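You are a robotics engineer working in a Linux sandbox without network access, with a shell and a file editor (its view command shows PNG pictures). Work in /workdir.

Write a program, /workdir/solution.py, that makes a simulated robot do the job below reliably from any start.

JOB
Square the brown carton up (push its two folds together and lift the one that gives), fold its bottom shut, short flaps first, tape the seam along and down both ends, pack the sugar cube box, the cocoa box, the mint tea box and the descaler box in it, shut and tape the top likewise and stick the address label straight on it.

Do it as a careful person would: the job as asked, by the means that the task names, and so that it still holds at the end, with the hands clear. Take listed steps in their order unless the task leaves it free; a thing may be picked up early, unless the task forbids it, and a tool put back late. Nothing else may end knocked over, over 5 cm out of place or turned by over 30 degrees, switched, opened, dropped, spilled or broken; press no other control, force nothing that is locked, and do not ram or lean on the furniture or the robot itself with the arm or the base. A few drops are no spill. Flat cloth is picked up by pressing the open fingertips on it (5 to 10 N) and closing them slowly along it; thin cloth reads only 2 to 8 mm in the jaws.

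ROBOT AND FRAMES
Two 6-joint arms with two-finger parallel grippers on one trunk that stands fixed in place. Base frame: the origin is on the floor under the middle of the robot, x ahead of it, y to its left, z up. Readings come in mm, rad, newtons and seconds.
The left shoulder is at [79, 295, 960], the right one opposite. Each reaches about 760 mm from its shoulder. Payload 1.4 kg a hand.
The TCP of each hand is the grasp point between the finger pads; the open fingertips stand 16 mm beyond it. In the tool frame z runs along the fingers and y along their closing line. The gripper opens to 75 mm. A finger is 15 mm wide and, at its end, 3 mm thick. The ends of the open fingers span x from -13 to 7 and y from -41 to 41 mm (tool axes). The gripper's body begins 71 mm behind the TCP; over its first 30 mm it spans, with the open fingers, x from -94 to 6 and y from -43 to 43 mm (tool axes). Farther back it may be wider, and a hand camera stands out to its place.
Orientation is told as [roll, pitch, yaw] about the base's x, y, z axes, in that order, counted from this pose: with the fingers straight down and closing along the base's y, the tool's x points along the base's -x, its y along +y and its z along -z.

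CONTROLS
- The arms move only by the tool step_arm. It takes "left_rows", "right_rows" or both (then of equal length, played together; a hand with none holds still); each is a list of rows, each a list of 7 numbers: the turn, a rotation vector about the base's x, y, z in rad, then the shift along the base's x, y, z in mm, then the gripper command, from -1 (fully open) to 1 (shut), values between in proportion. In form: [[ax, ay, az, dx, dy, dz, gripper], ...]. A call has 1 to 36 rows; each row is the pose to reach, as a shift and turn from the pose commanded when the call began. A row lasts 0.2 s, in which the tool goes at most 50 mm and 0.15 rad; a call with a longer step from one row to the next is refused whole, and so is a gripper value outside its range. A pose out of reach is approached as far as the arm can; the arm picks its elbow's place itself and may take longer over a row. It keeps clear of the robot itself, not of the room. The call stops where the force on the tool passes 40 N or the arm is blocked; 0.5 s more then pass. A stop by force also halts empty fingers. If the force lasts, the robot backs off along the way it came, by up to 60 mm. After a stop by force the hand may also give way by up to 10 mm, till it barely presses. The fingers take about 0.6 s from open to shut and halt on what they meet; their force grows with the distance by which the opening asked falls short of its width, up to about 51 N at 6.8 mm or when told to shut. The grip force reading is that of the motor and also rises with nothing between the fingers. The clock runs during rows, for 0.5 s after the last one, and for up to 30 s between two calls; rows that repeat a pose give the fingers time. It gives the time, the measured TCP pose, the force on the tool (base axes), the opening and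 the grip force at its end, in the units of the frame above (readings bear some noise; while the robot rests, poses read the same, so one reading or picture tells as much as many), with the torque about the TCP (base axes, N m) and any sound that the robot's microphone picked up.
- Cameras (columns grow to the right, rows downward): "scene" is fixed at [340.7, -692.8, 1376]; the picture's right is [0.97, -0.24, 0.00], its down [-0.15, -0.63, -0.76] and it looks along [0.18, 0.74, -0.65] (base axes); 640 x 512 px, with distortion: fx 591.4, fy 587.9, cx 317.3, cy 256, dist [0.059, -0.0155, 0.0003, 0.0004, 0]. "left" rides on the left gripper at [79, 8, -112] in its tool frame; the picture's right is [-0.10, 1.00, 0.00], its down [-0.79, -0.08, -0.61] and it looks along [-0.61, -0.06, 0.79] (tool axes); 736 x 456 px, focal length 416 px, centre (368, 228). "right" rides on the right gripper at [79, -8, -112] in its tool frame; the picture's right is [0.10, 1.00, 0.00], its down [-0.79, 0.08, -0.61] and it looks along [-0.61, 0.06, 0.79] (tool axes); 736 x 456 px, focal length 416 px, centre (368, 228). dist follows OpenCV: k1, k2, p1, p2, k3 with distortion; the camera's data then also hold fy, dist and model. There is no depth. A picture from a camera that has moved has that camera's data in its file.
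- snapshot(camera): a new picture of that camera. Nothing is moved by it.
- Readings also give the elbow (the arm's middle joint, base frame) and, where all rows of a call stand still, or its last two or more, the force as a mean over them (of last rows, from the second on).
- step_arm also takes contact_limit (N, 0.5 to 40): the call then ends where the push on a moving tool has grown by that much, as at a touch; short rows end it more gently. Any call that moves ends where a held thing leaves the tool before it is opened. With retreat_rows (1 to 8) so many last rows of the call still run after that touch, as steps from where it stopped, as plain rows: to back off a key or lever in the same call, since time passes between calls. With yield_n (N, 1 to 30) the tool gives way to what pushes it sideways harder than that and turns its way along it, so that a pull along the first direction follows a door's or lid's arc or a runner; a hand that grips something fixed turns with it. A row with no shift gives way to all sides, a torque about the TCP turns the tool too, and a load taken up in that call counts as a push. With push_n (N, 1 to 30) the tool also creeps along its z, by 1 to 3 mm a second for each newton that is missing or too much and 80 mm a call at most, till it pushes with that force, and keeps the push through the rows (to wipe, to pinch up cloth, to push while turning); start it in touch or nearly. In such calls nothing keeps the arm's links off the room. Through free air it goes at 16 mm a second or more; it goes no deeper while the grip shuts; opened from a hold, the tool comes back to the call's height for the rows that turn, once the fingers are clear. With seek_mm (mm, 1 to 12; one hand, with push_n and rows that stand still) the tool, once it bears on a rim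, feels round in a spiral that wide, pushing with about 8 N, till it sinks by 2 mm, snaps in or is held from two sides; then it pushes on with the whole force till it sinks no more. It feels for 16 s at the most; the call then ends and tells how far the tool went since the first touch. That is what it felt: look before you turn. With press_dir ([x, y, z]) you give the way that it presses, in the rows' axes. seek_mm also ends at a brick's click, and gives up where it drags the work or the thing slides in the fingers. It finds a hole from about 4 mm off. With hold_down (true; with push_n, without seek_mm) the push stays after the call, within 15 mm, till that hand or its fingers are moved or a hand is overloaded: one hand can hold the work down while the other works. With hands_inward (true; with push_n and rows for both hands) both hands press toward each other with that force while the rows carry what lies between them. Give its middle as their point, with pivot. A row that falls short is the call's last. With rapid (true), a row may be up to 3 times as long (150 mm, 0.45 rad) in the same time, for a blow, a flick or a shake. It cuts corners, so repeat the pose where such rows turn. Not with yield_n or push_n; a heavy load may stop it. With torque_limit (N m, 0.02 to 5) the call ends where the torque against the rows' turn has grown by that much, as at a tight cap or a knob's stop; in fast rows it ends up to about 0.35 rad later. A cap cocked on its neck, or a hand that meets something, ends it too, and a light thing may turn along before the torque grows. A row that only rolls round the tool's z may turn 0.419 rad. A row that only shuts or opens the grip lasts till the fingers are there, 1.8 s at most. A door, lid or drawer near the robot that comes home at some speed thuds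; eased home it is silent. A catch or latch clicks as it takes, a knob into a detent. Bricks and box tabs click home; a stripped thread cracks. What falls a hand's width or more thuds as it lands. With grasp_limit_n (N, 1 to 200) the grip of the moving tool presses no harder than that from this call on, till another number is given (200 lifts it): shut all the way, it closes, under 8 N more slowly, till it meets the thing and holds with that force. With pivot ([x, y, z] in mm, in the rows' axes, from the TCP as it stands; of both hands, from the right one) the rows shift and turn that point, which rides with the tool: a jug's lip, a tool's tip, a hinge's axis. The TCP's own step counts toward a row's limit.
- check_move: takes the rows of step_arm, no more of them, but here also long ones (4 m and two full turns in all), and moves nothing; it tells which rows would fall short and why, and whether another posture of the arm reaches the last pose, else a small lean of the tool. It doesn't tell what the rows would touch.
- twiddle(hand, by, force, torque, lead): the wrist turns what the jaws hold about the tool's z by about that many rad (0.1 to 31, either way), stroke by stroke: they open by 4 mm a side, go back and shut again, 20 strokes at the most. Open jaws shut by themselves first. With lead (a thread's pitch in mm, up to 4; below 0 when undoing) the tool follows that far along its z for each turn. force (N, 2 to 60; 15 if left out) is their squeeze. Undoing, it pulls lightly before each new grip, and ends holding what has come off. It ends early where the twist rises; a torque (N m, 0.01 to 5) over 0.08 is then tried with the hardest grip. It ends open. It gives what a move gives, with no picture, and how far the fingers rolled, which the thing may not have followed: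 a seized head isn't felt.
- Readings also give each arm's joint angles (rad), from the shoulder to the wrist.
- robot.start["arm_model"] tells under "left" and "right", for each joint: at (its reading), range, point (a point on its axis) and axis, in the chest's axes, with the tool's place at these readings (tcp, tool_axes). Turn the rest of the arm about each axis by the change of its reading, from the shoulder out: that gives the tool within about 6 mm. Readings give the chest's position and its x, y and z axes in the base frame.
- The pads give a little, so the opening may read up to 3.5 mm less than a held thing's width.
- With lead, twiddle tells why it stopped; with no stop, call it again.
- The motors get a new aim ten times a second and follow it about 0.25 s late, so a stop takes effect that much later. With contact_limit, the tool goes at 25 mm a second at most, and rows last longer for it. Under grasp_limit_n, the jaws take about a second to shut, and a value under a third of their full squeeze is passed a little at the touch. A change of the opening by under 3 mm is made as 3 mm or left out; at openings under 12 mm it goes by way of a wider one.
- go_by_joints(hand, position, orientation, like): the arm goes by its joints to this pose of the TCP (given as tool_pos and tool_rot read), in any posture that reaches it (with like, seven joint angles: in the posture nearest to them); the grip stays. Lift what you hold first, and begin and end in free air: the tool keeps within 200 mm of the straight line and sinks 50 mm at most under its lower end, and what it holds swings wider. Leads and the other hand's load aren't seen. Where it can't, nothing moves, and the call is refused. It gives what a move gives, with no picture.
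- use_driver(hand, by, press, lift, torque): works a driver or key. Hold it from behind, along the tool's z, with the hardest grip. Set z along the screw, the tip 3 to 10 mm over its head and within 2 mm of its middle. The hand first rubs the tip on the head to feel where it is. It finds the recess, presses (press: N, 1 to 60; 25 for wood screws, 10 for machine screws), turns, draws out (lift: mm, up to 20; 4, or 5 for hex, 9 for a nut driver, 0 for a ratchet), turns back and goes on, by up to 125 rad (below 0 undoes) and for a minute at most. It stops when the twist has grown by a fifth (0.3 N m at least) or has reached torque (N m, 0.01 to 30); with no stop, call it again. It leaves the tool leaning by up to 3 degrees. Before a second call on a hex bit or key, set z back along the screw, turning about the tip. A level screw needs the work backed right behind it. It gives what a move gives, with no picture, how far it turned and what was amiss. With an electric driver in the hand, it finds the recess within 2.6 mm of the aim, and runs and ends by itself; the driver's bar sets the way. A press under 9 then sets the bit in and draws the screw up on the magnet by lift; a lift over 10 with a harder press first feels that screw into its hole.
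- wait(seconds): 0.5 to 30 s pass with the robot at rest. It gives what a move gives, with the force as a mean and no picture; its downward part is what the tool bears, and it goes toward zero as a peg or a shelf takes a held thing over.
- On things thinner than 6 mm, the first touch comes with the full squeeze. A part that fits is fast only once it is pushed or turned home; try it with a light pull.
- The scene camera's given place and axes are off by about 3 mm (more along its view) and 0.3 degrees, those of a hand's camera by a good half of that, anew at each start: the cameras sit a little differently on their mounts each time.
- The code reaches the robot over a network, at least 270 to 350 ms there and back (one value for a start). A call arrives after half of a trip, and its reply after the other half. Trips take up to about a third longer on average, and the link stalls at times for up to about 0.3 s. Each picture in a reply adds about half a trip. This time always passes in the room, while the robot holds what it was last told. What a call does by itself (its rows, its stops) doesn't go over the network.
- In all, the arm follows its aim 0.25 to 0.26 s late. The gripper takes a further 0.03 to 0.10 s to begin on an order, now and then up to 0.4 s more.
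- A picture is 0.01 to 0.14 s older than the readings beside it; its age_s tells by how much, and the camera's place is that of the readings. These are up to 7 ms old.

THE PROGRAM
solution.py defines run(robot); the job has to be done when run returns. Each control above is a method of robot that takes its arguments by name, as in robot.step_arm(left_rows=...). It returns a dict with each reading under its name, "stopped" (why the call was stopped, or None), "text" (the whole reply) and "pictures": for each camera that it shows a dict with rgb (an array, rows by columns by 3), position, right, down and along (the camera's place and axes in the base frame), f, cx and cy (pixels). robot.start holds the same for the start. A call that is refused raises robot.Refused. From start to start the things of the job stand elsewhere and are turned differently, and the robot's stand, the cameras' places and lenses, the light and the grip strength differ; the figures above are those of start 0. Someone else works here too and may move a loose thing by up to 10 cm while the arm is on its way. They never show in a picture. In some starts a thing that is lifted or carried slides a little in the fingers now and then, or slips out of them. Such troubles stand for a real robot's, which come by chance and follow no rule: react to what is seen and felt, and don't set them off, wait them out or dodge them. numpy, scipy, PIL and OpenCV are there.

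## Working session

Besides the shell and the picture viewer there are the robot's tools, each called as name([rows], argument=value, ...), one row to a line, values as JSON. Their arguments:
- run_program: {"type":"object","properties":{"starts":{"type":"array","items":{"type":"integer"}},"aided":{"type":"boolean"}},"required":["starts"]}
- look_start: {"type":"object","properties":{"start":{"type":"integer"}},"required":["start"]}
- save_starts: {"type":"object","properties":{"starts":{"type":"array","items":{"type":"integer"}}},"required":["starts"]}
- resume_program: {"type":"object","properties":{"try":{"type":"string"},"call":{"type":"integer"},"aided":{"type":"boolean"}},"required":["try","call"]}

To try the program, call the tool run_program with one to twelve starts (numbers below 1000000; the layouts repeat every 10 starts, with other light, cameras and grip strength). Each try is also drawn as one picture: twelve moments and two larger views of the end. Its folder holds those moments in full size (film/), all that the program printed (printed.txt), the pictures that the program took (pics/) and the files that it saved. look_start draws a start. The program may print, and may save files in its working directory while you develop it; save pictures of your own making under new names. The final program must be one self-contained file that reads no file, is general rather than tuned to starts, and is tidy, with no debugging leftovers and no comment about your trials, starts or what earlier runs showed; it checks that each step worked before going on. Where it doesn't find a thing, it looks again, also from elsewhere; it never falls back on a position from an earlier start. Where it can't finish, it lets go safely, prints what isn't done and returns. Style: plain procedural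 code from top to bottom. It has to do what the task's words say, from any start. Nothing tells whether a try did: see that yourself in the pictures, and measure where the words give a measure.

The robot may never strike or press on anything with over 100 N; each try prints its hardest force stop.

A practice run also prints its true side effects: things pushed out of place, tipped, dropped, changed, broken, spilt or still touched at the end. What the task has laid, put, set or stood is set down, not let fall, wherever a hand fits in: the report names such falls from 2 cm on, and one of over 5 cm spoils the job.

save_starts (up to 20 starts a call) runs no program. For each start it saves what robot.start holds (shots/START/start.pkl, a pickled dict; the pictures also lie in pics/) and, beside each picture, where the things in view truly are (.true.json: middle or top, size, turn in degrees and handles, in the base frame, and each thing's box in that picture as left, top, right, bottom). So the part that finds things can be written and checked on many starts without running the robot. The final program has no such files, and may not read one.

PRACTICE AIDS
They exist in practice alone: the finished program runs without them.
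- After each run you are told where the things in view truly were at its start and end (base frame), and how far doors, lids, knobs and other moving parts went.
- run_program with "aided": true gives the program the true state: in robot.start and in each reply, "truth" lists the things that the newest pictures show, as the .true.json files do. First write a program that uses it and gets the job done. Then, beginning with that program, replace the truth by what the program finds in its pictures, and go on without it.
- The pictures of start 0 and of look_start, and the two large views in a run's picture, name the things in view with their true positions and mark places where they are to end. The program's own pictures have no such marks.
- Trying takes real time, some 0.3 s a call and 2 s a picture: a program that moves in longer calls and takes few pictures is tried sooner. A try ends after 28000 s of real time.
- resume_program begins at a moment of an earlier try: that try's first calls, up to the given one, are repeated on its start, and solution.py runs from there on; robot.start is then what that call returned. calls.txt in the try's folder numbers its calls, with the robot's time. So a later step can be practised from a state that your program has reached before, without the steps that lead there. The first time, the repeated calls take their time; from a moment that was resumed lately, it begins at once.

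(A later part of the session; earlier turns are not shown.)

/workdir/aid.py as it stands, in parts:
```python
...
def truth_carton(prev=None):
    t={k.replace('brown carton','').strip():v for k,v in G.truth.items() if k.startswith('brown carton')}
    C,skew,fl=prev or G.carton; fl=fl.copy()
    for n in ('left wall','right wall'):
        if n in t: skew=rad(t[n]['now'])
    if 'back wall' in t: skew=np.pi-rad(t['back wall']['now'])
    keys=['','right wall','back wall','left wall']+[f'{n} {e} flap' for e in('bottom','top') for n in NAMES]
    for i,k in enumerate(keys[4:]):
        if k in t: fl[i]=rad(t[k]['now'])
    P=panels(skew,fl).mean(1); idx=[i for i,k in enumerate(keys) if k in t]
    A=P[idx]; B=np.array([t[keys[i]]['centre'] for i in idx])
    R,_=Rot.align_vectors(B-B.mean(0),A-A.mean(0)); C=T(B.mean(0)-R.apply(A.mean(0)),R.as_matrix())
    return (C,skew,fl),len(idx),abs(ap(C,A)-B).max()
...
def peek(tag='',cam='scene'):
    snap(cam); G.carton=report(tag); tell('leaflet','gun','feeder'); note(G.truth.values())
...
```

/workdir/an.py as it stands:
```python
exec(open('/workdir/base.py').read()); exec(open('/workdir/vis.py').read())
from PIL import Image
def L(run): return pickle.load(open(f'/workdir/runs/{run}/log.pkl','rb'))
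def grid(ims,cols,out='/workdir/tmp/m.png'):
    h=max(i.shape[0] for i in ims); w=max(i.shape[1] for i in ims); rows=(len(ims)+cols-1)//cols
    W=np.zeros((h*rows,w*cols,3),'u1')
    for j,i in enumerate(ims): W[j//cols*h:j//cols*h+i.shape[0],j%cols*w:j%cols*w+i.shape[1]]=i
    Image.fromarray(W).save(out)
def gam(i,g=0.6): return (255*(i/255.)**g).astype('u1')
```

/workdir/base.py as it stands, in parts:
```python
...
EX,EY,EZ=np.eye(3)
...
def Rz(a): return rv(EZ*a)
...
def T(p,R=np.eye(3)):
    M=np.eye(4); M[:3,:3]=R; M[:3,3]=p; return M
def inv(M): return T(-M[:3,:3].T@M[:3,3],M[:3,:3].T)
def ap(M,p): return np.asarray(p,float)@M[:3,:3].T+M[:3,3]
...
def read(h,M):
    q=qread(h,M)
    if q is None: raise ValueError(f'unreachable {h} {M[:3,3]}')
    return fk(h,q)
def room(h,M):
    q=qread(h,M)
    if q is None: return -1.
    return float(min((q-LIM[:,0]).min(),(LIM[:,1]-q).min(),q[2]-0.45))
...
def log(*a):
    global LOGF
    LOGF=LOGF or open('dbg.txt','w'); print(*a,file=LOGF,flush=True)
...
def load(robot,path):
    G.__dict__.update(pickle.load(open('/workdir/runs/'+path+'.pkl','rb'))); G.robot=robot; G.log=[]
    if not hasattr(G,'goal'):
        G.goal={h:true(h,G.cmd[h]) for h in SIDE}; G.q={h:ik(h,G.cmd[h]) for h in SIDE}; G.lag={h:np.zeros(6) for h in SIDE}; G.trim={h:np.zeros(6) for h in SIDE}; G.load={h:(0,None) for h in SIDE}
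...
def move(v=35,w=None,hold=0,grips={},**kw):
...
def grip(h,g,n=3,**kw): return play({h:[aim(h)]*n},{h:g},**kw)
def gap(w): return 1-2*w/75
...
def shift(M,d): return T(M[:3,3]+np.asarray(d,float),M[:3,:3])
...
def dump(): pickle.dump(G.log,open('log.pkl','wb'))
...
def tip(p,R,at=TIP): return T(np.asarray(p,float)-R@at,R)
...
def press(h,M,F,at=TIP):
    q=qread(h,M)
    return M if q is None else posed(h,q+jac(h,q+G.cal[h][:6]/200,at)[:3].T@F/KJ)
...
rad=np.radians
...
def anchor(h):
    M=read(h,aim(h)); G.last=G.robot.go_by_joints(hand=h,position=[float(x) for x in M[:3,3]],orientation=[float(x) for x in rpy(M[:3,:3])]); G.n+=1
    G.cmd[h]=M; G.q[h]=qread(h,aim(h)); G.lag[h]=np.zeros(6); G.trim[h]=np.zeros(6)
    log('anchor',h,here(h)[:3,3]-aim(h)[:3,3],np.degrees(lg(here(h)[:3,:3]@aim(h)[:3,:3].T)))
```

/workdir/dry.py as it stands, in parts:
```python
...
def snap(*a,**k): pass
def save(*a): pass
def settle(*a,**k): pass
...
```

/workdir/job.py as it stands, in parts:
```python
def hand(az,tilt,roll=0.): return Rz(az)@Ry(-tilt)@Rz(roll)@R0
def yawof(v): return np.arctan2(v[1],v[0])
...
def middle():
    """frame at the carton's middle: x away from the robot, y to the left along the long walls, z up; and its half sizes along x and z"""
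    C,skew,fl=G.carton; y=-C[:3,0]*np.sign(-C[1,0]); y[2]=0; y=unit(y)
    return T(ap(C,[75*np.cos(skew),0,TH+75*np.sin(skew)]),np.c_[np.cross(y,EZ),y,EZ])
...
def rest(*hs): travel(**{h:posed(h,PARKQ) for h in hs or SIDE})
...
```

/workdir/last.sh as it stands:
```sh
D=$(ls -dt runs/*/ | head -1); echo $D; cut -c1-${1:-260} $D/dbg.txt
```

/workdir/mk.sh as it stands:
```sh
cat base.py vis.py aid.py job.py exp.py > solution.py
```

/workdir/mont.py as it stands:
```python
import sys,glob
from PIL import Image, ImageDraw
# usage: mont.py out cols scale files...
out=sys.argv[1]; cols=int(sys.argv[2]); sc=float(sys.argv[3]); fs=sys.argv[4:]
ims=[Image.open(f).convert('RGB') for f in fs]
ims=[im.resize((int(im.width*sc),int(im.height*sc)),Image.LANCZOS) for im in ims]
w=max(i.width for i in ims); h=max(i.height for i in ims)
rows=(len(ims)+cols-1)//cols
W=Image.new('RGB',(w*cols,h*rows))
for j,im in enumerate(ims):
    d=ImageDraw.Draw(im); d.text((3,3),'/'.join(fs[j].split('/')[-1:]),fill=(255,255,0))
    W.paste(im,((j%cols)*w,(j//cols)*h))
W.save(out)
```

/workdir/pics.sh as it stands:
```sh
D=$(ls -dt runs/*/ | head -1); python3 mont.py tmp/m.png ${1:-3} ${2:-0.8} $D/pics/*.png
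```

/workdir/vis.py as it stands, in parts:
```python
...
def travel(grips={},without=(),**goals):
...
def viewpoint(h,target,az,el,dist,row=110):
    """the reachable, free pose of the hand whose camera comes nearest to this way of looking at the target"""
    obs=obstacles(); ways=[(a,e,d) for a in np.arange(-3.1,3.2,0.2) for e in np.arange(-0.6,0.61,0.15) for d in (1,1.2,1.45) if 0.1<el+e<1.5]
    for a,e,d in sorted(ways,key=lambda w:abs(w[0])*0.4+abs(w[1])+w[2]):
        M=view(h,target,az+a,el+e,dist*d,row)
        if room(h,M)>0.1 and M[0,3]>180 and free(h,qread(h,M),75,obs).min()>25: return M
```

View /workdir/tmp/m.png

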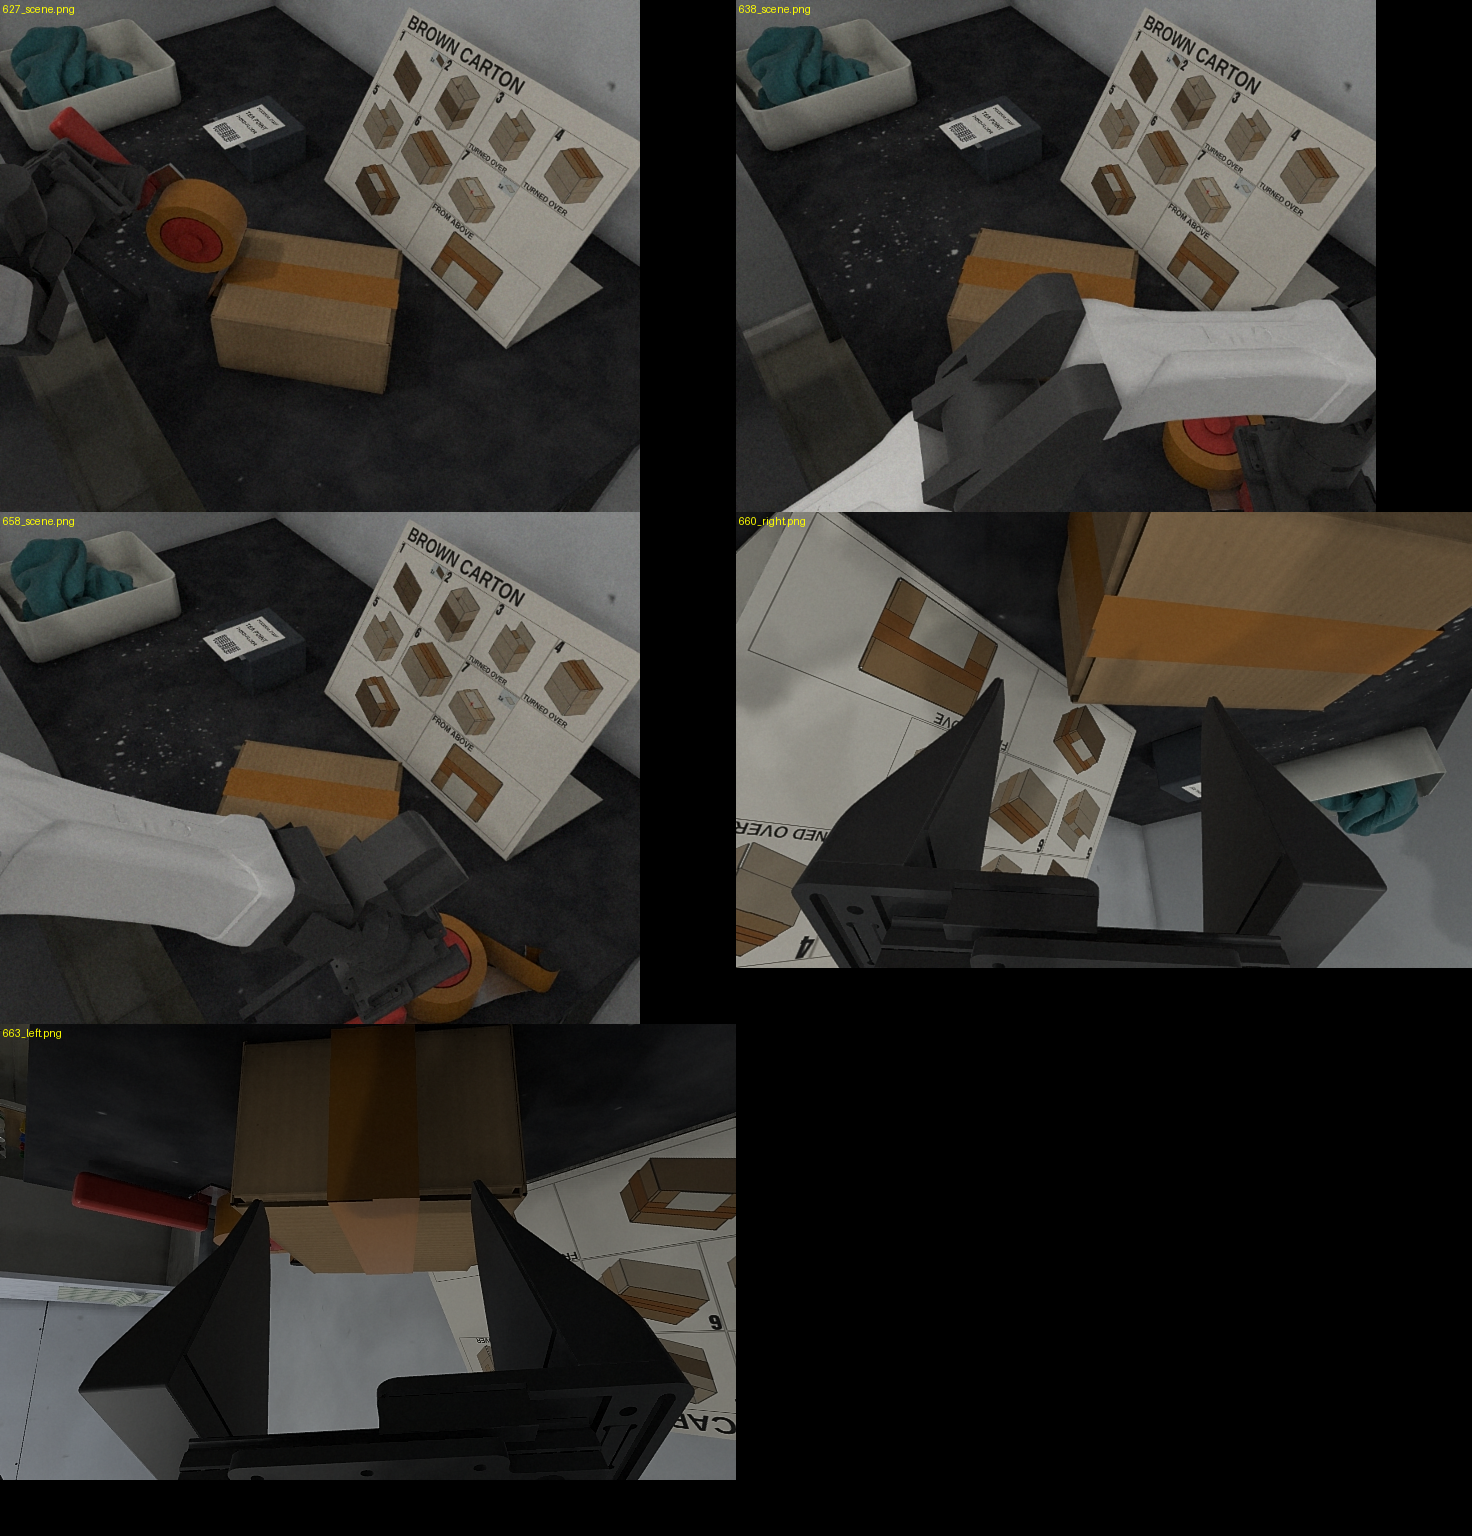

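```bash
cd /workdir && for r in 066 067 068 069 070 071 072 073 074 075 076; do python3 - <<E
import pickle,glob
for f in sorted(glob.glob('runs/${r}_start2/st_*.pkl')):
    G=pickle.load(open(f,'rb')); t=G['things'].get('red tape gun')
    import numpy as np
    print(f[5:],G['n'],None if t is None else (t[0][:3,3].round(),round(np.degrees(np.arctan2(t[0][1,0],t[0][0,0])))))
E
done; grep -E "^#|settled" runs/076_start2/dbg.txt | head -24 | cut -c1-150
```

```text
066_start2/st_gun.pkl 210 None
066_start2/st_shoved.pkl 183 (array([ 479., -331.,  779.]), 0)
067_start2/st_askew.pkl 301 (array([ 506., -361.,  779.]), 58)
067_start2/st_back.pkl 270 (array([ 506., -361.,  779.]), 58)
067_start2/st_laid.pkl 260 (array([ 506., -361.,  779.]), 58)
067_start2/st_lying.pkl 289 (array([ 506., -361.,  779.]), 58)
067_start2/st_taped.pkl 251 (array([ 302.,   47., 1012.]), -34)
067_start2/st_upright.pkl 317 (array([ 506., -361.,  779.]), 58)
068_start2/st_coco.pkl 387 (array([ 506., -361.,  779.]), 58)
068_start2/st_desc.pkl 368 (array([ 506., -361.,  779.]), 58)
068_start2/st_mint.pkl 345 (array([ 506., -361.,  779.]), 58)
068_start2/st_splayed.pkl 328 (array([ 506., -361.,  779.]), 58)
068_start2/st_suga.pkl 406 (array([ 506., -361.,  779.]), 58)
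069_start2/st_splayed.pkl 341 (array([ 506., -361.,  779.]), 58)
070_start2/st_coco.pkl 395 (array([ 506., -361.,  779.]), 58)
070_start2/st_desc.pkl 377 (array([ 506., -361.,  779.]), 58)
070_start2/st_mint.pkl 359 (array([ 506., -361.,  779.]), 58)
070_start2/st_suga.pkl 411 (array([ 506., -361.,  779.]), 58)
071_start2/st_short.pkl 425 (array([ 506., -361.,  779.]), 58)
072_start2/st_caught.pkl 447 (array([ 506., -361.,  779.]), 58)
072_start2/st_long.pkl 464 (array([ 506., -361.,  779.]), 58)
073_start2/st_long.pkl 481 (array([ 522., -328.,  779.]), 56)
073_start2/st_shoved.pkl 435 (array([ 536., -312.,  779.]), 59)
074_start2/st_far.pkl 466 (array([ 523., -327.,  779.]), 56)
074_start2/st_long.pkl 485 (array([ 524., -336.,  779.]), 54)
075_start2/st_gun.pkl 494 None
075_start2/st_long.pkl 485 (array([ 523., -327.,  779.]), 56)
075_start2/st_taped.pkl 543 None
076_start2/st_gunback.pkl 574 (array([ 467., -345.,  779.]), -7)
#546 t=1315.1 R [ 535.8 -454.6  813.1] e=[ 43.2 -45.9  16.1] r=[ 1.2  1.  -5.8] F=[ 4.3 -1.5 -2.5] w=21.9/53.6; 
   settled 2 ('right', array([ 46.3, -18.2,  11.6]))
#550 t=1320.5 R [ 542.8 -428.3  800.8] e=[ 50.1 -19.6  25.8] r=[-0.6 -1.5  0.3] F=[ 0.1  0.8 -2.8] w=21.9/54.1; 
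#551 t=1322.0 R [ 533.9 -433.5  783.3] e=[ 41.2 -24.8  11.3] r=[-2.8  0.7  0.3] F=[-0.2 -0.3 -2.1] w=21.9/53.6; 
#552 t=1323.8 R [ 536.4 -430.8  783.6] e=[ 43.7 -22.1  11.6] r=[-1.8 -0.1  0.4] F=[ 3.  -1.  -0.8] w=49.8/0.1; 
#553 t=1325.6 R [ 541.1 -432.2  859.8] e=[ 48.4 -23.5  17.8] r=[-1.8 -1.   0.3] F=[-5.5  2.9 -2.3] w=49.8/0.1; 
#555 t=1333.1 R [ 546.9 -427.2  909.7] e=[ 9.4 15.5 67.7] r=[  3.5   5.8 -10.9] F=[ 4.  -1.2  0.1] w=49.8/0.1; ['right hand out of reach, approached a
#556 t=1334.7 R [ 544.2 -427.8  857.6] e=[ 6.6 14.8 73.6] r=[  3.3   5.4 -10.9] F=[ 2.6 -0.7  0.7] w=49.8/0.0; 
   settled 2 ('right', array([-5.6,  5. , 37.6]))
#560 t=1339.8 R [ 530.2 -437.4  812.1] e=[-7.3  5.3 40.1] r=[  4.6   8.  -11.5] F=[ 2.4 -0.3  1.2] w=49.8/0.1; 
   settled 2 ('right', array([-8.8,  6.6, 31. ]))
#564 t=1345.5 R [ 530.1 -435.9  802.5] e=[-7.4  6.7 30.5] r=[  4.6   8.2 -11.2] F=[ 1.2 -0.3  1.4] w=22.2/53.7; 
#565 t=1347.1 R [ 537.6 -436.6  838. ] e=[ 0.1  6.1 41. ] r=[  5.4   7.8 -11.1] F=[-8.2  4.8 -6.2] w=21.6/54.2; 
#566 t=1351.5 R [ 410.3 -351.5  838.9] e=[-13.7  -2.   41.9] r=[  7.9   1.3 -11.8] F=[ 3.9 -1.1 -5. ] w=21.6/54.0; 
   settled 2 ('right', array([-12.8,   4.7,  38.8]))
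#570 t=1357.0 R [ 419.9 -345.3  825.1] e=[-4.1  4.2 50.1] r=[  6.8  -1.8 -10.3] F=[-0.2 -0.8  1.7] w=21.6/53.9; 
#571 t=1358.5 R [ 409.8 -345.6  813.8] e=[-14.2   3.9  41.8] r=[ 6.2  0.  -9.6] F=[-0.1 -0.2  1. ] w=21.6/53.8; 
#572 t=1360.3 R [ 401.8 -343.8  809.2] e=[-22.2   5.7  37.2] r=[ 6.5  2.1 -9.8] F=[-0.5 -0.1  1.1] w=49.5/0.1; 
#573 t=1362.1 R [ 406.5 -343.8  872.4] e=[-17.5   5.7  30.4] r=[  7.    3.3 -10.1] F=[ 2.7 -0.3 -3.5] w=49.5/0.1; 
```

```bash
cd /workdir && cat > t.py <<'E'
exec(open('an.py').read())
l=L('076_start2'); p=[x for x in l if x['cam']=='right'][-1]['pic']; a=cv2.resize(gam(p['rgb'][40:240,100:300]),None,fx=3,fy=3,interpolation=cv2.INTER_CUBIC)
p=[x for x in l if x['cam']=='scene'][-1]['pic']; b=cv2.resize(gam(p['rgb'][70:190,190:320]),None,fx=5,fy=5,interpolation=cv2.INTER_CUBIC)
grid([a,b],2); print([x for x in l if x['cam']=='scene'][-1]['truth']['address label'],[x for x in l if x['cam']=='scene'][-1]['truth']['label feeder'])
E
python3 t.py
```

```text
Traceback (most recent call last):
  File "/workdir/t.py", line 4, in <module>
    grid([a,b],2); print([x for x in l if x['cam']=='scene'][-1]['truth']['address label'],[x for x in l if x['cam']=='scene'][-1]['truth']['label feeder'])
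                                                                                           ~~~~~~~~~~~~~~~~~~~~~~~~~~~~~~~~~~~~~~~~~~~~~~~~^^^^^^^^^^^^^^^^
KeyError: 'label feeder'
```

View /workdir/tmp/m.png

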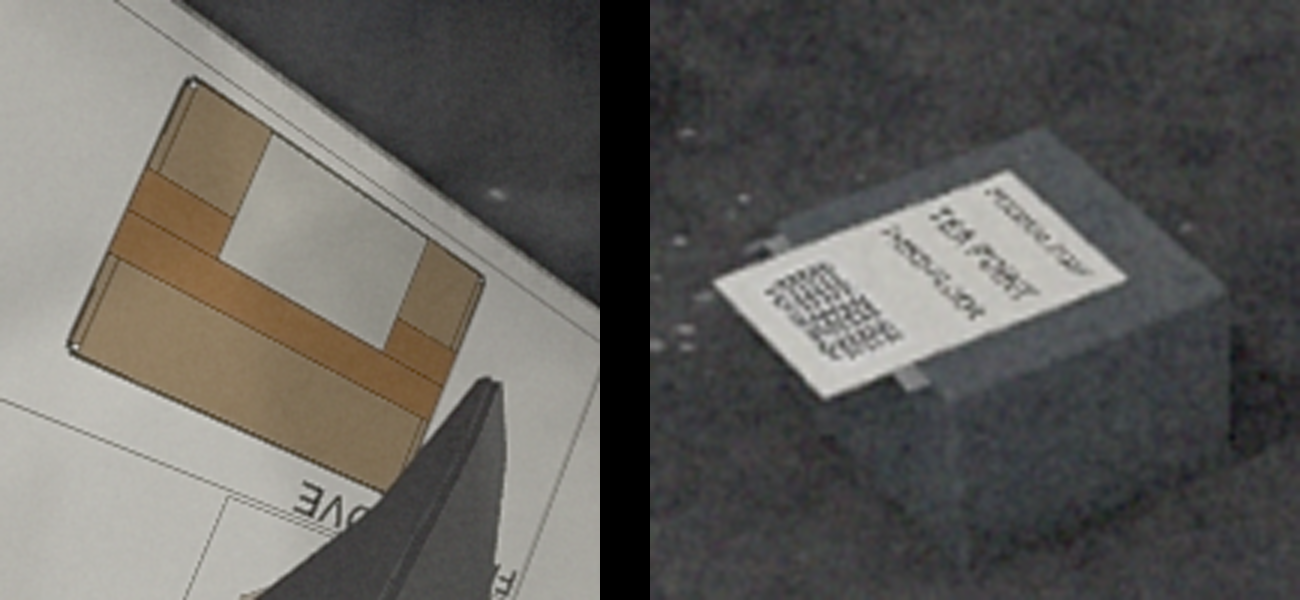

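```bash
cd /workdir && cat > t.py <<'E'
exec(open('base.py').read()+open('vis.py').read()+open('aid.py').read()+open('job.py').read())
LS=[(659,215,-108),(646,282,-89),(614,269,-90),(599,174,-95),(564,169,-90),(668,182,-69),(618,214,-84),(688,152,-100),(554,250,-87),(631,236,-85)]
for x,y,a in LS:
    B=T([x,y,825],Rz(rad(a+90))); row=[]
    for ro in (np.pi/2,-np.pi/2):
        row.append(' '.join('%5.2f'%min(room('left',B@T([-50,0,0],hand(0,rad(t),ro))@T([0,0,-b])) for b in(0,40)) for t in (90,80,70,60,50)))
    print(x,y,a,*row,sep=' | ')
M=T([505,-100,802],Rz(rad(50)))
for s in(1,-1):
    print(s,*[' '.join('%5.2f'%min(room('left',M@T([37*s,50,58],hand(-np.pi/2,rad(t),ro))@T([0,0,-b])) for b in(0,40)) for t in (90,80,70,60,50)) for ro in (np.pi/2,-np.pi/2)],sep=' | ')
E
python3 t.py
```

```text
659 | 215 | -108 | -0.12  0.19  0.55  0.67  0.71 | -0.22  0.09  0.43  0.41  0.39
646 | 282 | -89 | -0.28  0.03  0.40  0.51  0.51 | -0.25  0.06  0.43  0.58  0.60
614 | 269 | -90 | -0.41 -0.09  0.30  0.51  0.51 | -0.37 -0.05  0.34  0.59  0.62
599 | 174 | -95 | -0.43 -0.10  0.29  0.43  0.42 | -0.33 -0.00  0.39  0.66  0.70
564 | 169 | -90 | -0.57 -0.23  0.21  0.33  0.30 | -0.39 -0.02  0.40  0.66  0.80
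668 | 182 | -69 | -0.04  0.31  0.16  0.04 -0.03 |  0.21  0.61  0.69  0.79  0.86
618 | 214 | -84 | -0.37 -0.04  0.35  0.33  0.30 | -0.22  0.12  0.51  0.75  0.80
688 | 152 | -100 | -0.06  0.23  0.49  0.50  0.50 | -0.03  0.26  0.55  0.58  0.60
554 | 250 | -87 | -0.70 -0.36  0.09  0.38  0.42 | -0.57 -0.21  0.23  0.49  0.63
631 | 236 | -85 | -0.34 -0.02  0.36  0.38  0.36 | -0.22  0.11  0.49  0.70  0.74
1 | -0.13  0.20  0.54  0.56  0.58 | -0.15  0.18  0.51  0.52  0.53
-1 | -0.15  0.18  0.48  0.47  0.47 | -0.10  0.23  0.58  0.61  0.64
```

```bash
cd /workdir && cat > exp.py <<'E'
def lab():
    t=G.truth.get('address label'); log('   LABEL',t and {k:v for k,v in t.items() if k not in('box','name')})
def run(robot):
    load(robot,'076_start2/st_gunback'); anchor('right'); rest('right'); peek(); lab(); t=G.truth['address label']; B=T(t['centre'],Rz(rad(t['yaw']+90))); log(G.things['label feeder'])
    G.things.pop('address label',0); R=hand(0,rad(70),-np.pi/2); P=B@tip([-43,0,0],R)
    V=viewpoint('left',ap(B,[-40,0,0]),-0.9,0.4,170); travel(left=V,grips={'left':-1}); snap('left')
    travel(left=shift(P,-B[:3,0]*45),grips={'left':gap(26)}); settle('left'); snap('left')
    move(left=P,v=8); settle('left'); grip('left',1,5); peek(); lab(); snap('left'); save('pinched')
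    for d in ((-15,0),(-40,3),(-70,8),(-100,20),(-110,60)):
        move(left=shift(P,B[:3,0]*d[0]+EZ*d[1]),v=5,hold=1); peek(); lab()
    snap('left'); save('peeled'); dump()
E
sh mk.sh
```

```text
(no output)
```

resume_program(try="076_start2", call=574, aided=true)

```text
start 2: the program crashed; ended at 1367 s after 3 calls; force stops 0; side effects: none; picture: runs/077_start2/film.png
truly, at the start (base frame, mm): brown carton middle [455.0, 44.0, 752.0], turned -90.0 degrees; sugar cube box middle [360.0, 244.0, 768.0], turned 0.0 degrees; brown carton inside top [410.0, 44.0, 828.0], turned -90.0 degrees; cocoa box middle [360.0, 344.0, 770.0], turned 0.0 degrees; mint tea box middle [485.0, 244.0, 770.0], turned 0.0 degrees; descaler box middle [485.0, 344.0, 765.0], turned 0.0 degrees; address label middle [614.0, 269.0, 825.0], turned -90.0 degrees; brown carton front bottom flap middle [366.0, 44.0, 752.0], turned to 0.0 degrees (shut 90.0, open 0.0); brown carton left bottom flap middle [370.0, 74.0, 758.0], turned to 0.0 degrees (shut 90.0, open 0.0); brown carton back bottom flap middle [366.0, -106.0, 761.0], turned to 0.0 degrees (shut 90.0, open 0.0); brown carton right bottom flap middle [370.0, -136.0, 754.0], turned to -0.0 degrees (shut 90.0, open 0.0); brown carton left wall middle [455.0, 74.0, 758.0], turned to 2.0 degrees (shut 90.0, open 0.0); brown carton back wall middle [455.0, -106.0, 761.0], turned to 178.0 degrees (shut 90.0, open 0.0); brown carton right wall middle [455.0, -136.0, 754.0], turned to 2.0 degrees (shut 90.0, open 0.0); brown carton left top flap middle [540.0, 74.0, 758.0], turned to 0.0 degrees (shut 90.0, open 0.0); brown carton front top flap middle [544.0, 44.0, 752.0], turned to 0.0 degrees (shut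 90.0, open 0.0)
truly, at the end (base frame, mm): brown carton middle [552.0, -49.0, 802.0], turned -45.0 degrees; address label middle [614.0, 269.0, 825.0], turned -90.0 degrees; teal t-shirt middle [438.0, 592.0, 799.0], its own corners (two of the hem, then the upper outer ends) [[445.0, 500.0, 758.0], [420.0, 603.0, 757.0], [562.0, 512.0, 767.0], [378.0, 525.0, 756.0]], the middle of its top edge [469.0, 701.0, 759.0], 12% lying open; kit crate middle [460.0, 601.0, 792.0], turned 0.0 degrees; red tape gun middle [467.0, -345.0, 779.0], turned -7.0 degrees
truly, parts that move: brown carton front bottom flap turns from 90 (shut) to 0 (open) degrees: 0 at the start, 0 to 0 on the way, 0 at the end; brown carton left bottom flap turns from 90 (shut) to 0 (open) degrees: 0 at the start, 0 to 0 on the way, 0 at the end; brown carton back bottom flap turns from 90 (shut) to 0 (open) degrees: 0 at the start, 0 to 0 on the way, 0 at the end; brown carton right bottom flap turns from 90 (shut) to 0 (open) degrees: -0 at the start, -0 to -0 on the way, -0 at the end; brown carton left wall turns from 90 (shut) to 0 (open) degrees: 2 at the start, 2 to 89.1 on the way, 89.1 at the end; brown carton back wall turns from 90 (shut) to 0 (open) degrees: 178 at the start, 90.9 to 178 on the way, 90.9 at the end; brown carton right wall turns from 90 (shut) to 0 (open) degrees: 2 at the start, 2 to 89.1 on the way, 89.1 at the end; brown carton left top flap turns from 90 (shut) to 0 (open) degrees: 0 at the start, 0 to 90 on the way, 90 at the end
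Traceback (most recent call last):
  File "solution.py", line 769, in run
    load(robot,'076_start2/st_gunback'); anchor('right'); rest('right'); peek(); lab(); t=G.truth['address label']; B=T(t['centre'],Rz(rad(t['yaw']+90))); log(G.things['label feeder'])
                                                                         ~~~~^^
  File "solution.py", line 500, in peek
    snap(cam); G.carton=report(tag); tell('leaflet','gun','feeder'); note(G.truth.values())
                        ~~~~~~^^^^^
  File "solution.py", line 496, in report
    (C,skew,fl),n,e=truth_carton(); mid=ap(C,[75*np.cos(skew),0,TH+75*np.sin(skew)])
                    ~~~~~~~~~~~~^^
  File "solution.py", line 493, in truth_carton
    R,_=Rot.align_vectors(B-B.mean(0),A-A.mean(0)); C=T(B.mean(0)-R.apply(A.mean(0)),R.as_matrix())
        ~~~~~~~~~~~~~~~~~^^^^^^^^^^^^^^^^^^^^^^^^^
  File "scipy/spatial/transform/_rotation.pyx", line 3560, in scipy.spatial.transform._rotation.Rotation.align_vectors
ValueError: Cannot align zero length primary vectors
```

```bash
cd /workdir && sh last.sh 260 | grep -v TRUE; sh pics.sh 4 0.6
```

```text
runs/077_start2/
anchor right [ 0.9 -1.1  4.6] [ 0.2 -0.4 -0.6]
travel right 0 lack 0
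```

View /workdir/tmp/m.png

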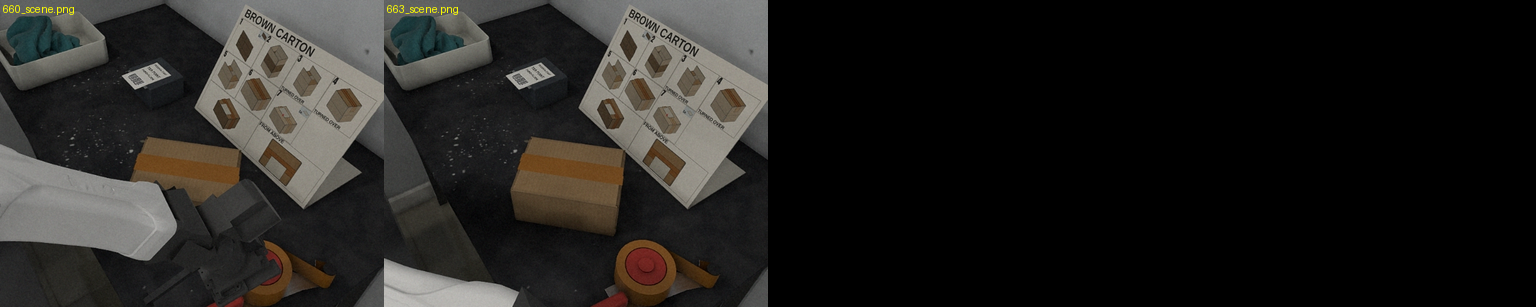

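```bash
cd /workdir && python3 - <<'E'
s=open('aid.py').read()
s=s.replace("    A=P[idx];","    if len(idx)<3: return (C,skew,fl),0,0.\n    A=P[idx];")
open('aid.py','w').write(s)
E
sh mk.sh
```

```text
(no output)
```

resume_program(try="076_start2", call=574, aided=true)

```text
start 2: the program ran to its end; ended at 1403 s after 27 calls; force stops 0; side effects: parcel label is still touched; picture: runs/078_start2/film.png
truly, at the start (base frame, mm): brown carton middle [455.0, 44.0, 752.0], turned -90.0 degrees; sugar cube box middle [360.0, 244.0, 768.0], turned 0.0 degrees; brown carton inside top [410.0, 44.0, 828.0], turned -90.0 degrees; cocoa box middle [360.0, 344.0, 770.0], turned 0.0 degrees; mint tea box middle [485.0, 244.0, 770.0], turned 0.0 degrees; descaler box middle [485.0, 344.0, 765.0], turned 0.0 degrees; address label middle [614.0, 269.0, 825.0], turned -90.0 degrees; brown carton front bottom flap middle [366.0, 44.0, 752.0], turned to 0.0 degrees (shut 90.0, open 0.0); brown carton left bottom flap middle [370.0, 74.0, 758.0], turned to 0.0 degrees (shut 90.0, open 0.0); brown carton back bottom flap middle [366.0, -106.0, 761.0], turned to 0.0 degrees (shut 90.0, open 0.0); brown carton right bottom flap middle [370.0, -136.0, 754.0], turned to -0.0 degrees (shut 90.0, open 0.0); brown carton left wall middle [455.0, 74.0, 758.0], turned to 2.0 degrees (shut 90.0, open 0.0); brown carton back wall middle [455.0, -106.0, 761.0], turned to 178.0 degrees (shut 90.0, open 0.0); brown carton right wall middle [455.0, -136.0, 754.0], turned to 2.0 degrees (shut 90.0, open 0.0); brown carton left top flap middle [540.0, 74.0, 758.0], turned to 0.0 degrees (shut 90.0, open 0.0); brown carton front top flap middle [544.0, 44.0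, 752.0], turned to 0.0 degrees (shut 90.0, open 0.0)
truly, at the end (base frame, mm): brown carton middle [552.0, -49.0, 802.0], turned -45.0 degrees; address label middle [498.0, 269.0, 860.0], turned -90.0 degrees; label feeder middle [640.0, 269.0, 787.0], turned -90.0 degrees; brown carton left wall middle [423.0, -28.0, 802.0], turned to 89.1 degrees (shut 90.0, open 0.0); brown carton left top flap middle [450.0, -55.0, 849.0], turned to 90.0 degrees (shut 90.0, open 0.0); teal t-shirt middle [438.0, 592.0, 799.0], its own corners (two of the hem, then the upper outer ends) [[445.0, 500.0, 758.0], [420.0, 603.0, 757.0], [562.0, 512.0, 767.0], [378.0, 525.0, 756.0]], the middle of its top edge [469.0, 701.0, 759.0], 12% lying open; kit crate middle [460.0, 601.0, 792.0], turned 0.0 degrees; brown carton front top flap middle [525.0, -76.0, 853.0], turned to 90.3 degrees (shut 90.0, open 0.0); red tape gun middle [467.0, -345.0, 779.0], turned -7.0 degrees; brown carton back top flap middle [471.0, -132.0, 853.0], turned to 89.9 degrees (shut 90.0, open 0.0); brown carton right top flap middle [546.0, -153.0, 849.0], turned to 90.0 degrees (shut 90.0, open 0.0); brown carton back wall middle [444.0, -159.0, 802.0], turned to 90.9 degrees (shut 90.0, open 0.0)
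truly, parts that move: brown carton front bottom flap turns from 90 (shut) to 0 (open) degrees: 0 at the start, 0 to 90 on the way, 90 at the end; brown carton left bottom flap turns from 90 (shut) to 0 (open) degrees: 0 at the start, 0 to 89.7 on the way, 89.7 at the end; brown carton back bottom flap turns from 90 (shut) to 0 (open) degrees: 0 at the start, 0 to 90 on the way, 90 at the end; brown carton right bottom flap turns from 90 (shut) to 0 (open) degrees: -0 at the start, -0 to -0 on the way, -0 at the end; brown carton left wall turns from 90 (shut) to 0 (open) degrees: 2 at the start, 2 to 89.1 on the way, 89.1 at the end; brown carton back wall turns from 90 (shut) to 0 (open) degrees: 178 at the start, 90.9 to 178 on the way, 90.9 at the end; brown carton right wall turns from 90 (shut) to 0 (open) degrees: 2 at the start, 2 to 89.1 on the way, 89.1 at the end; brown carton left top flap turns from 90 (shut) to 0 (open) degrees: 0 at the start, 0 to 90 on the way, 90 at the end
SAVED pinched call 590
SAVED peeled call 601
```

```bash
cd /workdir && sh last.sh 260 | grep -v TRUE; sh pics.sh 4 0.6
```

```text
runs/078_start2/
anchor right [ 1.3 -0.4  4.7] [ 0.2 -0.5 -0.4]
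travel right 0 lack 0
   LABEL {'centre': [614.0, 269.0, 825.0], 'size': [76.0, 114.0, 0.0], 'yaw': -90.0, 'tilt': 0, 'foot_top_z': [824.0, 826.0]}
(array([[  0.,   1.,   0., 640.],
       [ -1.,   0.,   0., 269.],
       [  0.,   0.,   1., 787.],
       [  0.,   0.,   0.,   1.]]), array([120., 118.,  75.]))
travel left 0 lack 0
travel left 1 lack 0
   settled 2 ('left', array([ 0.7, -1. , -0.4]))
#584 t=1382.2 L [556.8 273.7 831.7] e=[0.8 1.7 1.3] r=[-0.4 -0.6  0. ] F=[-4.5  0.7  3.5] w=25.5/0.0; 
   settled 2 ('left', array([-1. ,  0.8, -2.2]))
#588 t=1387.8 L [555.7 272.6 838.8] e=[-0.3  0.6  8.3] r=[ 0.3 -2.   0.2] F=[ 0.   0.1 -1.1] w=0.3/54.0; 
   LABEL {'centre': [615.0, 269.0, 831.0], 'size': [76.0, 114.0, 0.0], 'yaw': -90.0, 'tilt': 0, 'foot_top_z': [825.0, 838.0]}
#591 t=1390.4 L [545.8 272.4 839.6] e=[4.8 0.4 9.1] r=[-0.3 -2.   0.4] F=[ 4.8  0.5 -2.7] w=0.3/54.2; 
   LABEL {'centre': [605.0, 270.0, 832.0], 'size': [76.0, 114.0, 0.0], 'yaw': -90.0, 'tilt': 1, 'foot_top_z': [825.0, 839.0]}
#593 t=1393.1 L [514.6 271.8 831.4] e=[-1.4 -0.2 -2.1] r=[-0.2  0.1 -0. ] F=[ 1.4  1.3 -3.3] w=0.3/54.1; 
   LABEL {'centre': [572.0, 269.0, 827.0], 'size': [76.0, 114.0, 0.0], 'yaw': -90.0, 'tilt': 21, 'foot_top_z': [814.0, 840.0]}
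#595 t=1396.0 L [484.9 272.  837.4] e=[-1.1 -0.  -1.1] r=[-0.2  0.  -0. ] F=[ 1.9  1.2 -3.1] w=0.3/53.8; 
   LABEL {'centre': [544.0, 269.0, 828.0], 'size': [76.0, 114.0, 0.0], 'yaw': -90.0, 'tilt': 1, 'foot_top_z': [820.0, 835.0]}
#597 t=1398.9 L [454.7 271.9 849.2] e=[-1.2 -0.1 -1.3] r=[ 0.   0.1 -0. ] F=[ 1.7  0.2 -3.8] w=0.3/54.3; 
   LABEL {'centre': [507.0, 269.0, 817.0], 'size': [76.0, 114.0, 0.0], 'yaw': -90.0, 'tilt': 35, 'foot_top_z': [787.0, 847.0]}
#599 t=1402.2 L [445.6 272.4 891.8] e=[-0.4  0.4  1.4] r=[-0.5 -0.4 -0.3] F=[ 2.4  0.1 -3. ] w=0.3/53.8; 
   LABEL {'centre': [498.0, 269.0, 861.0], 'size': [76.0, 114.0, 0.0], 'yaw': -90.0, 'tilt': 34, 'foot_top_z': [831.0, 890.0]}
```

View /workdir/tmp/m.png

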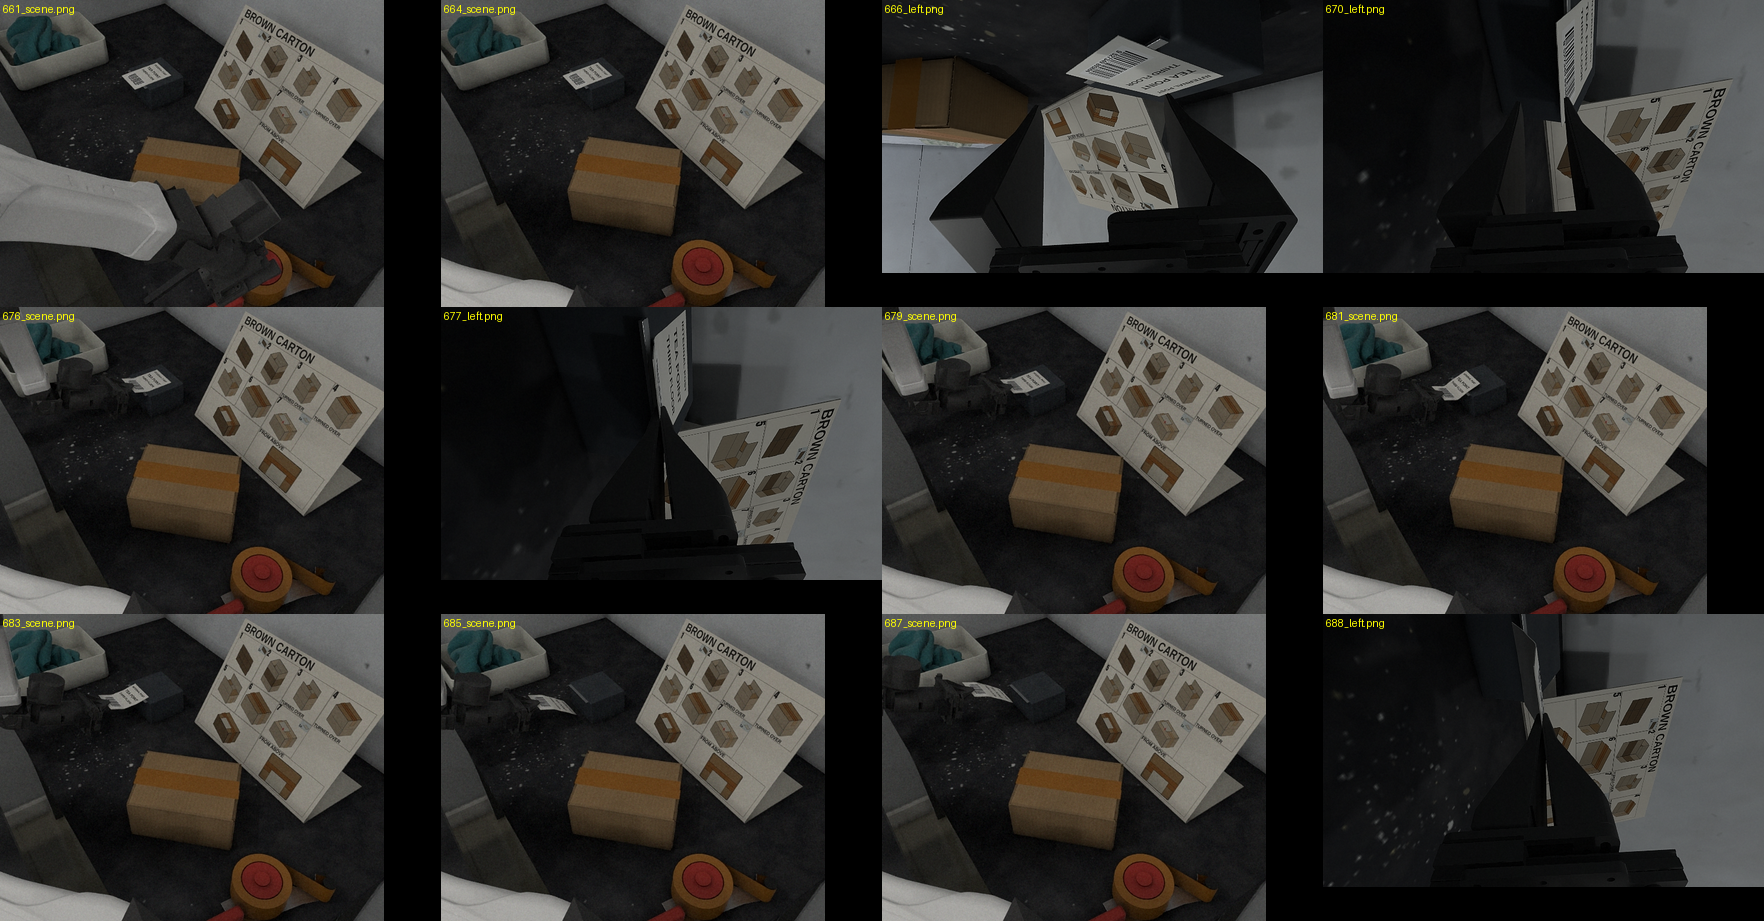

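```bash
cd /workdir && cat > exp.py <<'E'
def lab():
    t=G.truth.get('address label'); M=middle(); log('   LABEL',t and (ap(inv(M),t['centre']),round(t['yaw']+90-np.degrees(yawof(-M[:3,1])),1),t['tilt'],t['foot_top_z']))
def run(robot):
    load(robot,'078_start2/st_peeled'); M=middle(); G.things.pop('address label',0)
    def at(h,F=0.):
        y=-57+np.sqrt(100**2-min(h-3,52)**2)
        return press('left',M@tip([-37,y,52.1+h],hand(-np.pi/2,rad(70),-np.pi/2)),-EZ*F)
    G.bulk['left']=np.array([[0,-10,60,45.],[0,-20,100,45]])
    travel(left=at(100)); G.bulk['left']=None; move(left=at(68),v=8); settle('left'); peek(); lab()
    for h in (52,40,25,12,5): move(left=at(h),v=4,hold=1); peek(); lab()
    settle('left'); move(left=at(4,1),v=4,hold=1); peek(); lab(); save('laid')
    dab=lambda x,y,z,F=0: press('right',tip(ap(M,[x,y,52.1+z]),M[:3,:3]@hand(0.4,0.6),np.array([7,0,16.])),-EZ*F)
    travel(right=dab(-37,-20,35),grips={'right':gap(30)}); move(right=dab(-37,-20,10),v=8); settle('right'); move(right=[dab(-37,-20,0),dab(-37,-20,0,6)],v=6,hold=1); peek(); lab()
    grip('left',gap(8),4); peek(); lab()
    for d in (10,25,45): move(left=shift(at(4),M[:3,1]*d+EZ*d*0.1),v=4,hold=1); peek(); lab()
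    move(left=shift(at(4),M[:3,1]*70+EZ*50),v=12); move(right=[dab(-37,-20,0),dab(-37,-20,40)],v=10); rest(); peek(); lab(); save('free')
E
sh mk.sh
```

```text
(no output)
```

resume_program(try="078_start2", call=601, aided=true)

```text
start 2: the program ran to its end; ended at 1469 s after 39 calls; force stops 0; side effects: none; picture: runs/079_start2/film.png
truly, at the start (base frame, mm): brown carton middle [455.0, 44.0, 752.0], turned -90.0 degrees; sugar cube box middle [360.0, 244.0, 768.0], turned 0.0 degrees; brown carton inside top [410.0, 44.0, 828.0], turned -90.0 degrees; cocoa box middle [360.0, 344.0, 770.0], turned 0.0 degrees; mint tea box middle [485.0, 244.0, 770.0], turned 0.0 degrees; descaler box middle [485.0, 344.0, 765.0], turned 0.0 degrees; address label middle [614.0, 269.0, 825.0], turned -90.0 degrees; brown carton front bottom flap middle [366.0, 44.0, 752.0], turned to 0.0 degrees (shut 90.0, open 0.0); brown carton left bottom flap middle [370.0, 74.0, 758.0], turned to 0.0 degrees (shut 90.0, open 0.0); brown carton back bottom flap middle [366.0, -106.0, 761.0], turned to 0.0 degrees (shut 90.0, open 0.0); brown carton right bottom flap middle [370.0, -136.0, 754.0], turned to -0.0 degrees (shut 90.0, open 0.0); brown carton left wall middle [455.0, 74.0, 758.0], turned to 2.0 degrees (shut 90.0, open 0.0); brown carton back wall middle [455.0, -106.0, 761.0], turned to 178.0 degrees (shut 90.0, open 0.0); brown carton right wall middle [455.0, -136.0, 754.0], turned to 2.0 degrees (shut 90.0, open 0.0); brown carton left top flap middle [540.0, 74.0, 758.0], turned to 0.0 degrees (shut 90.0, open 0.0); brown carton front top flap middle [544.0, 44.0, 752.0], turned to 0.0 degrees (shut 90.0, open 0.0)
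truly, at the end (base frame, mm): brown carton middle [552.0, -49.0, 802.0], turned -46.0 degrees; address label middle [476.0, -129.0, 856.0], turned -135.0 degrees; teal t-shirt middle [438.0, 592.0, 799.0], its own corners (two of the hem, then the upper outer ends) [[445.0, 500.0, 758.0], [420.0, 603.0, 757.0], [562.0, 512.0, 767.0], [378.0, 525.0, 756.0]], the middle of its top edge [469.0, 701.0, 759.0], 12% lying open; kit crate middle [460.0, 601.0, 792.0], turned 0.0 degrees; red tape gun middle [467.0, -345.0, 779.0], turned -7.0 degrees
truly, parts that move: brown carton front bottom flap turns from 90 (shut) to 0 (open) degrees: 0 at the start, 0 to 0 on the way, 0 at the end; brown carton left bottom flap turns from 90 (shut) to 0 (open) degrees: 0 at the start, 0 to 0 on the way, 0 at the end; brown carton back bottom flap turns from 90 (shut) to 0 (open) degrees: 0 at the start, 0 to 90 on the way, 90 at the end; brown carton right bottom flap turns from 90 (shut) to 0 (open) degrees: -0 at the start, -0 to -0 on the way, -0 at the end; brown carton left wall turns from 90 (shut) to 0 (open) degrees: 2 at the start, 2 to 89.1 on the way, 89.1 at the end; brown carton back wall turns from 90 (shut) to 0 (open) degrees: 178 at the start, 90.9 to 178 on the way, 90.9 at the end; brown carton right wall turns from 90 (shut) to 0 (open) degrees: 2 at the start, 2 to 89.1 on the way, 89.1 at the end; brown carton left top flap turns from 90 (shut) to 0 (open) degrees: 0 at the start, 0 to 90 on the way, 89.8 at the end
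SAVED laid call 622
SAVED free call 640
```

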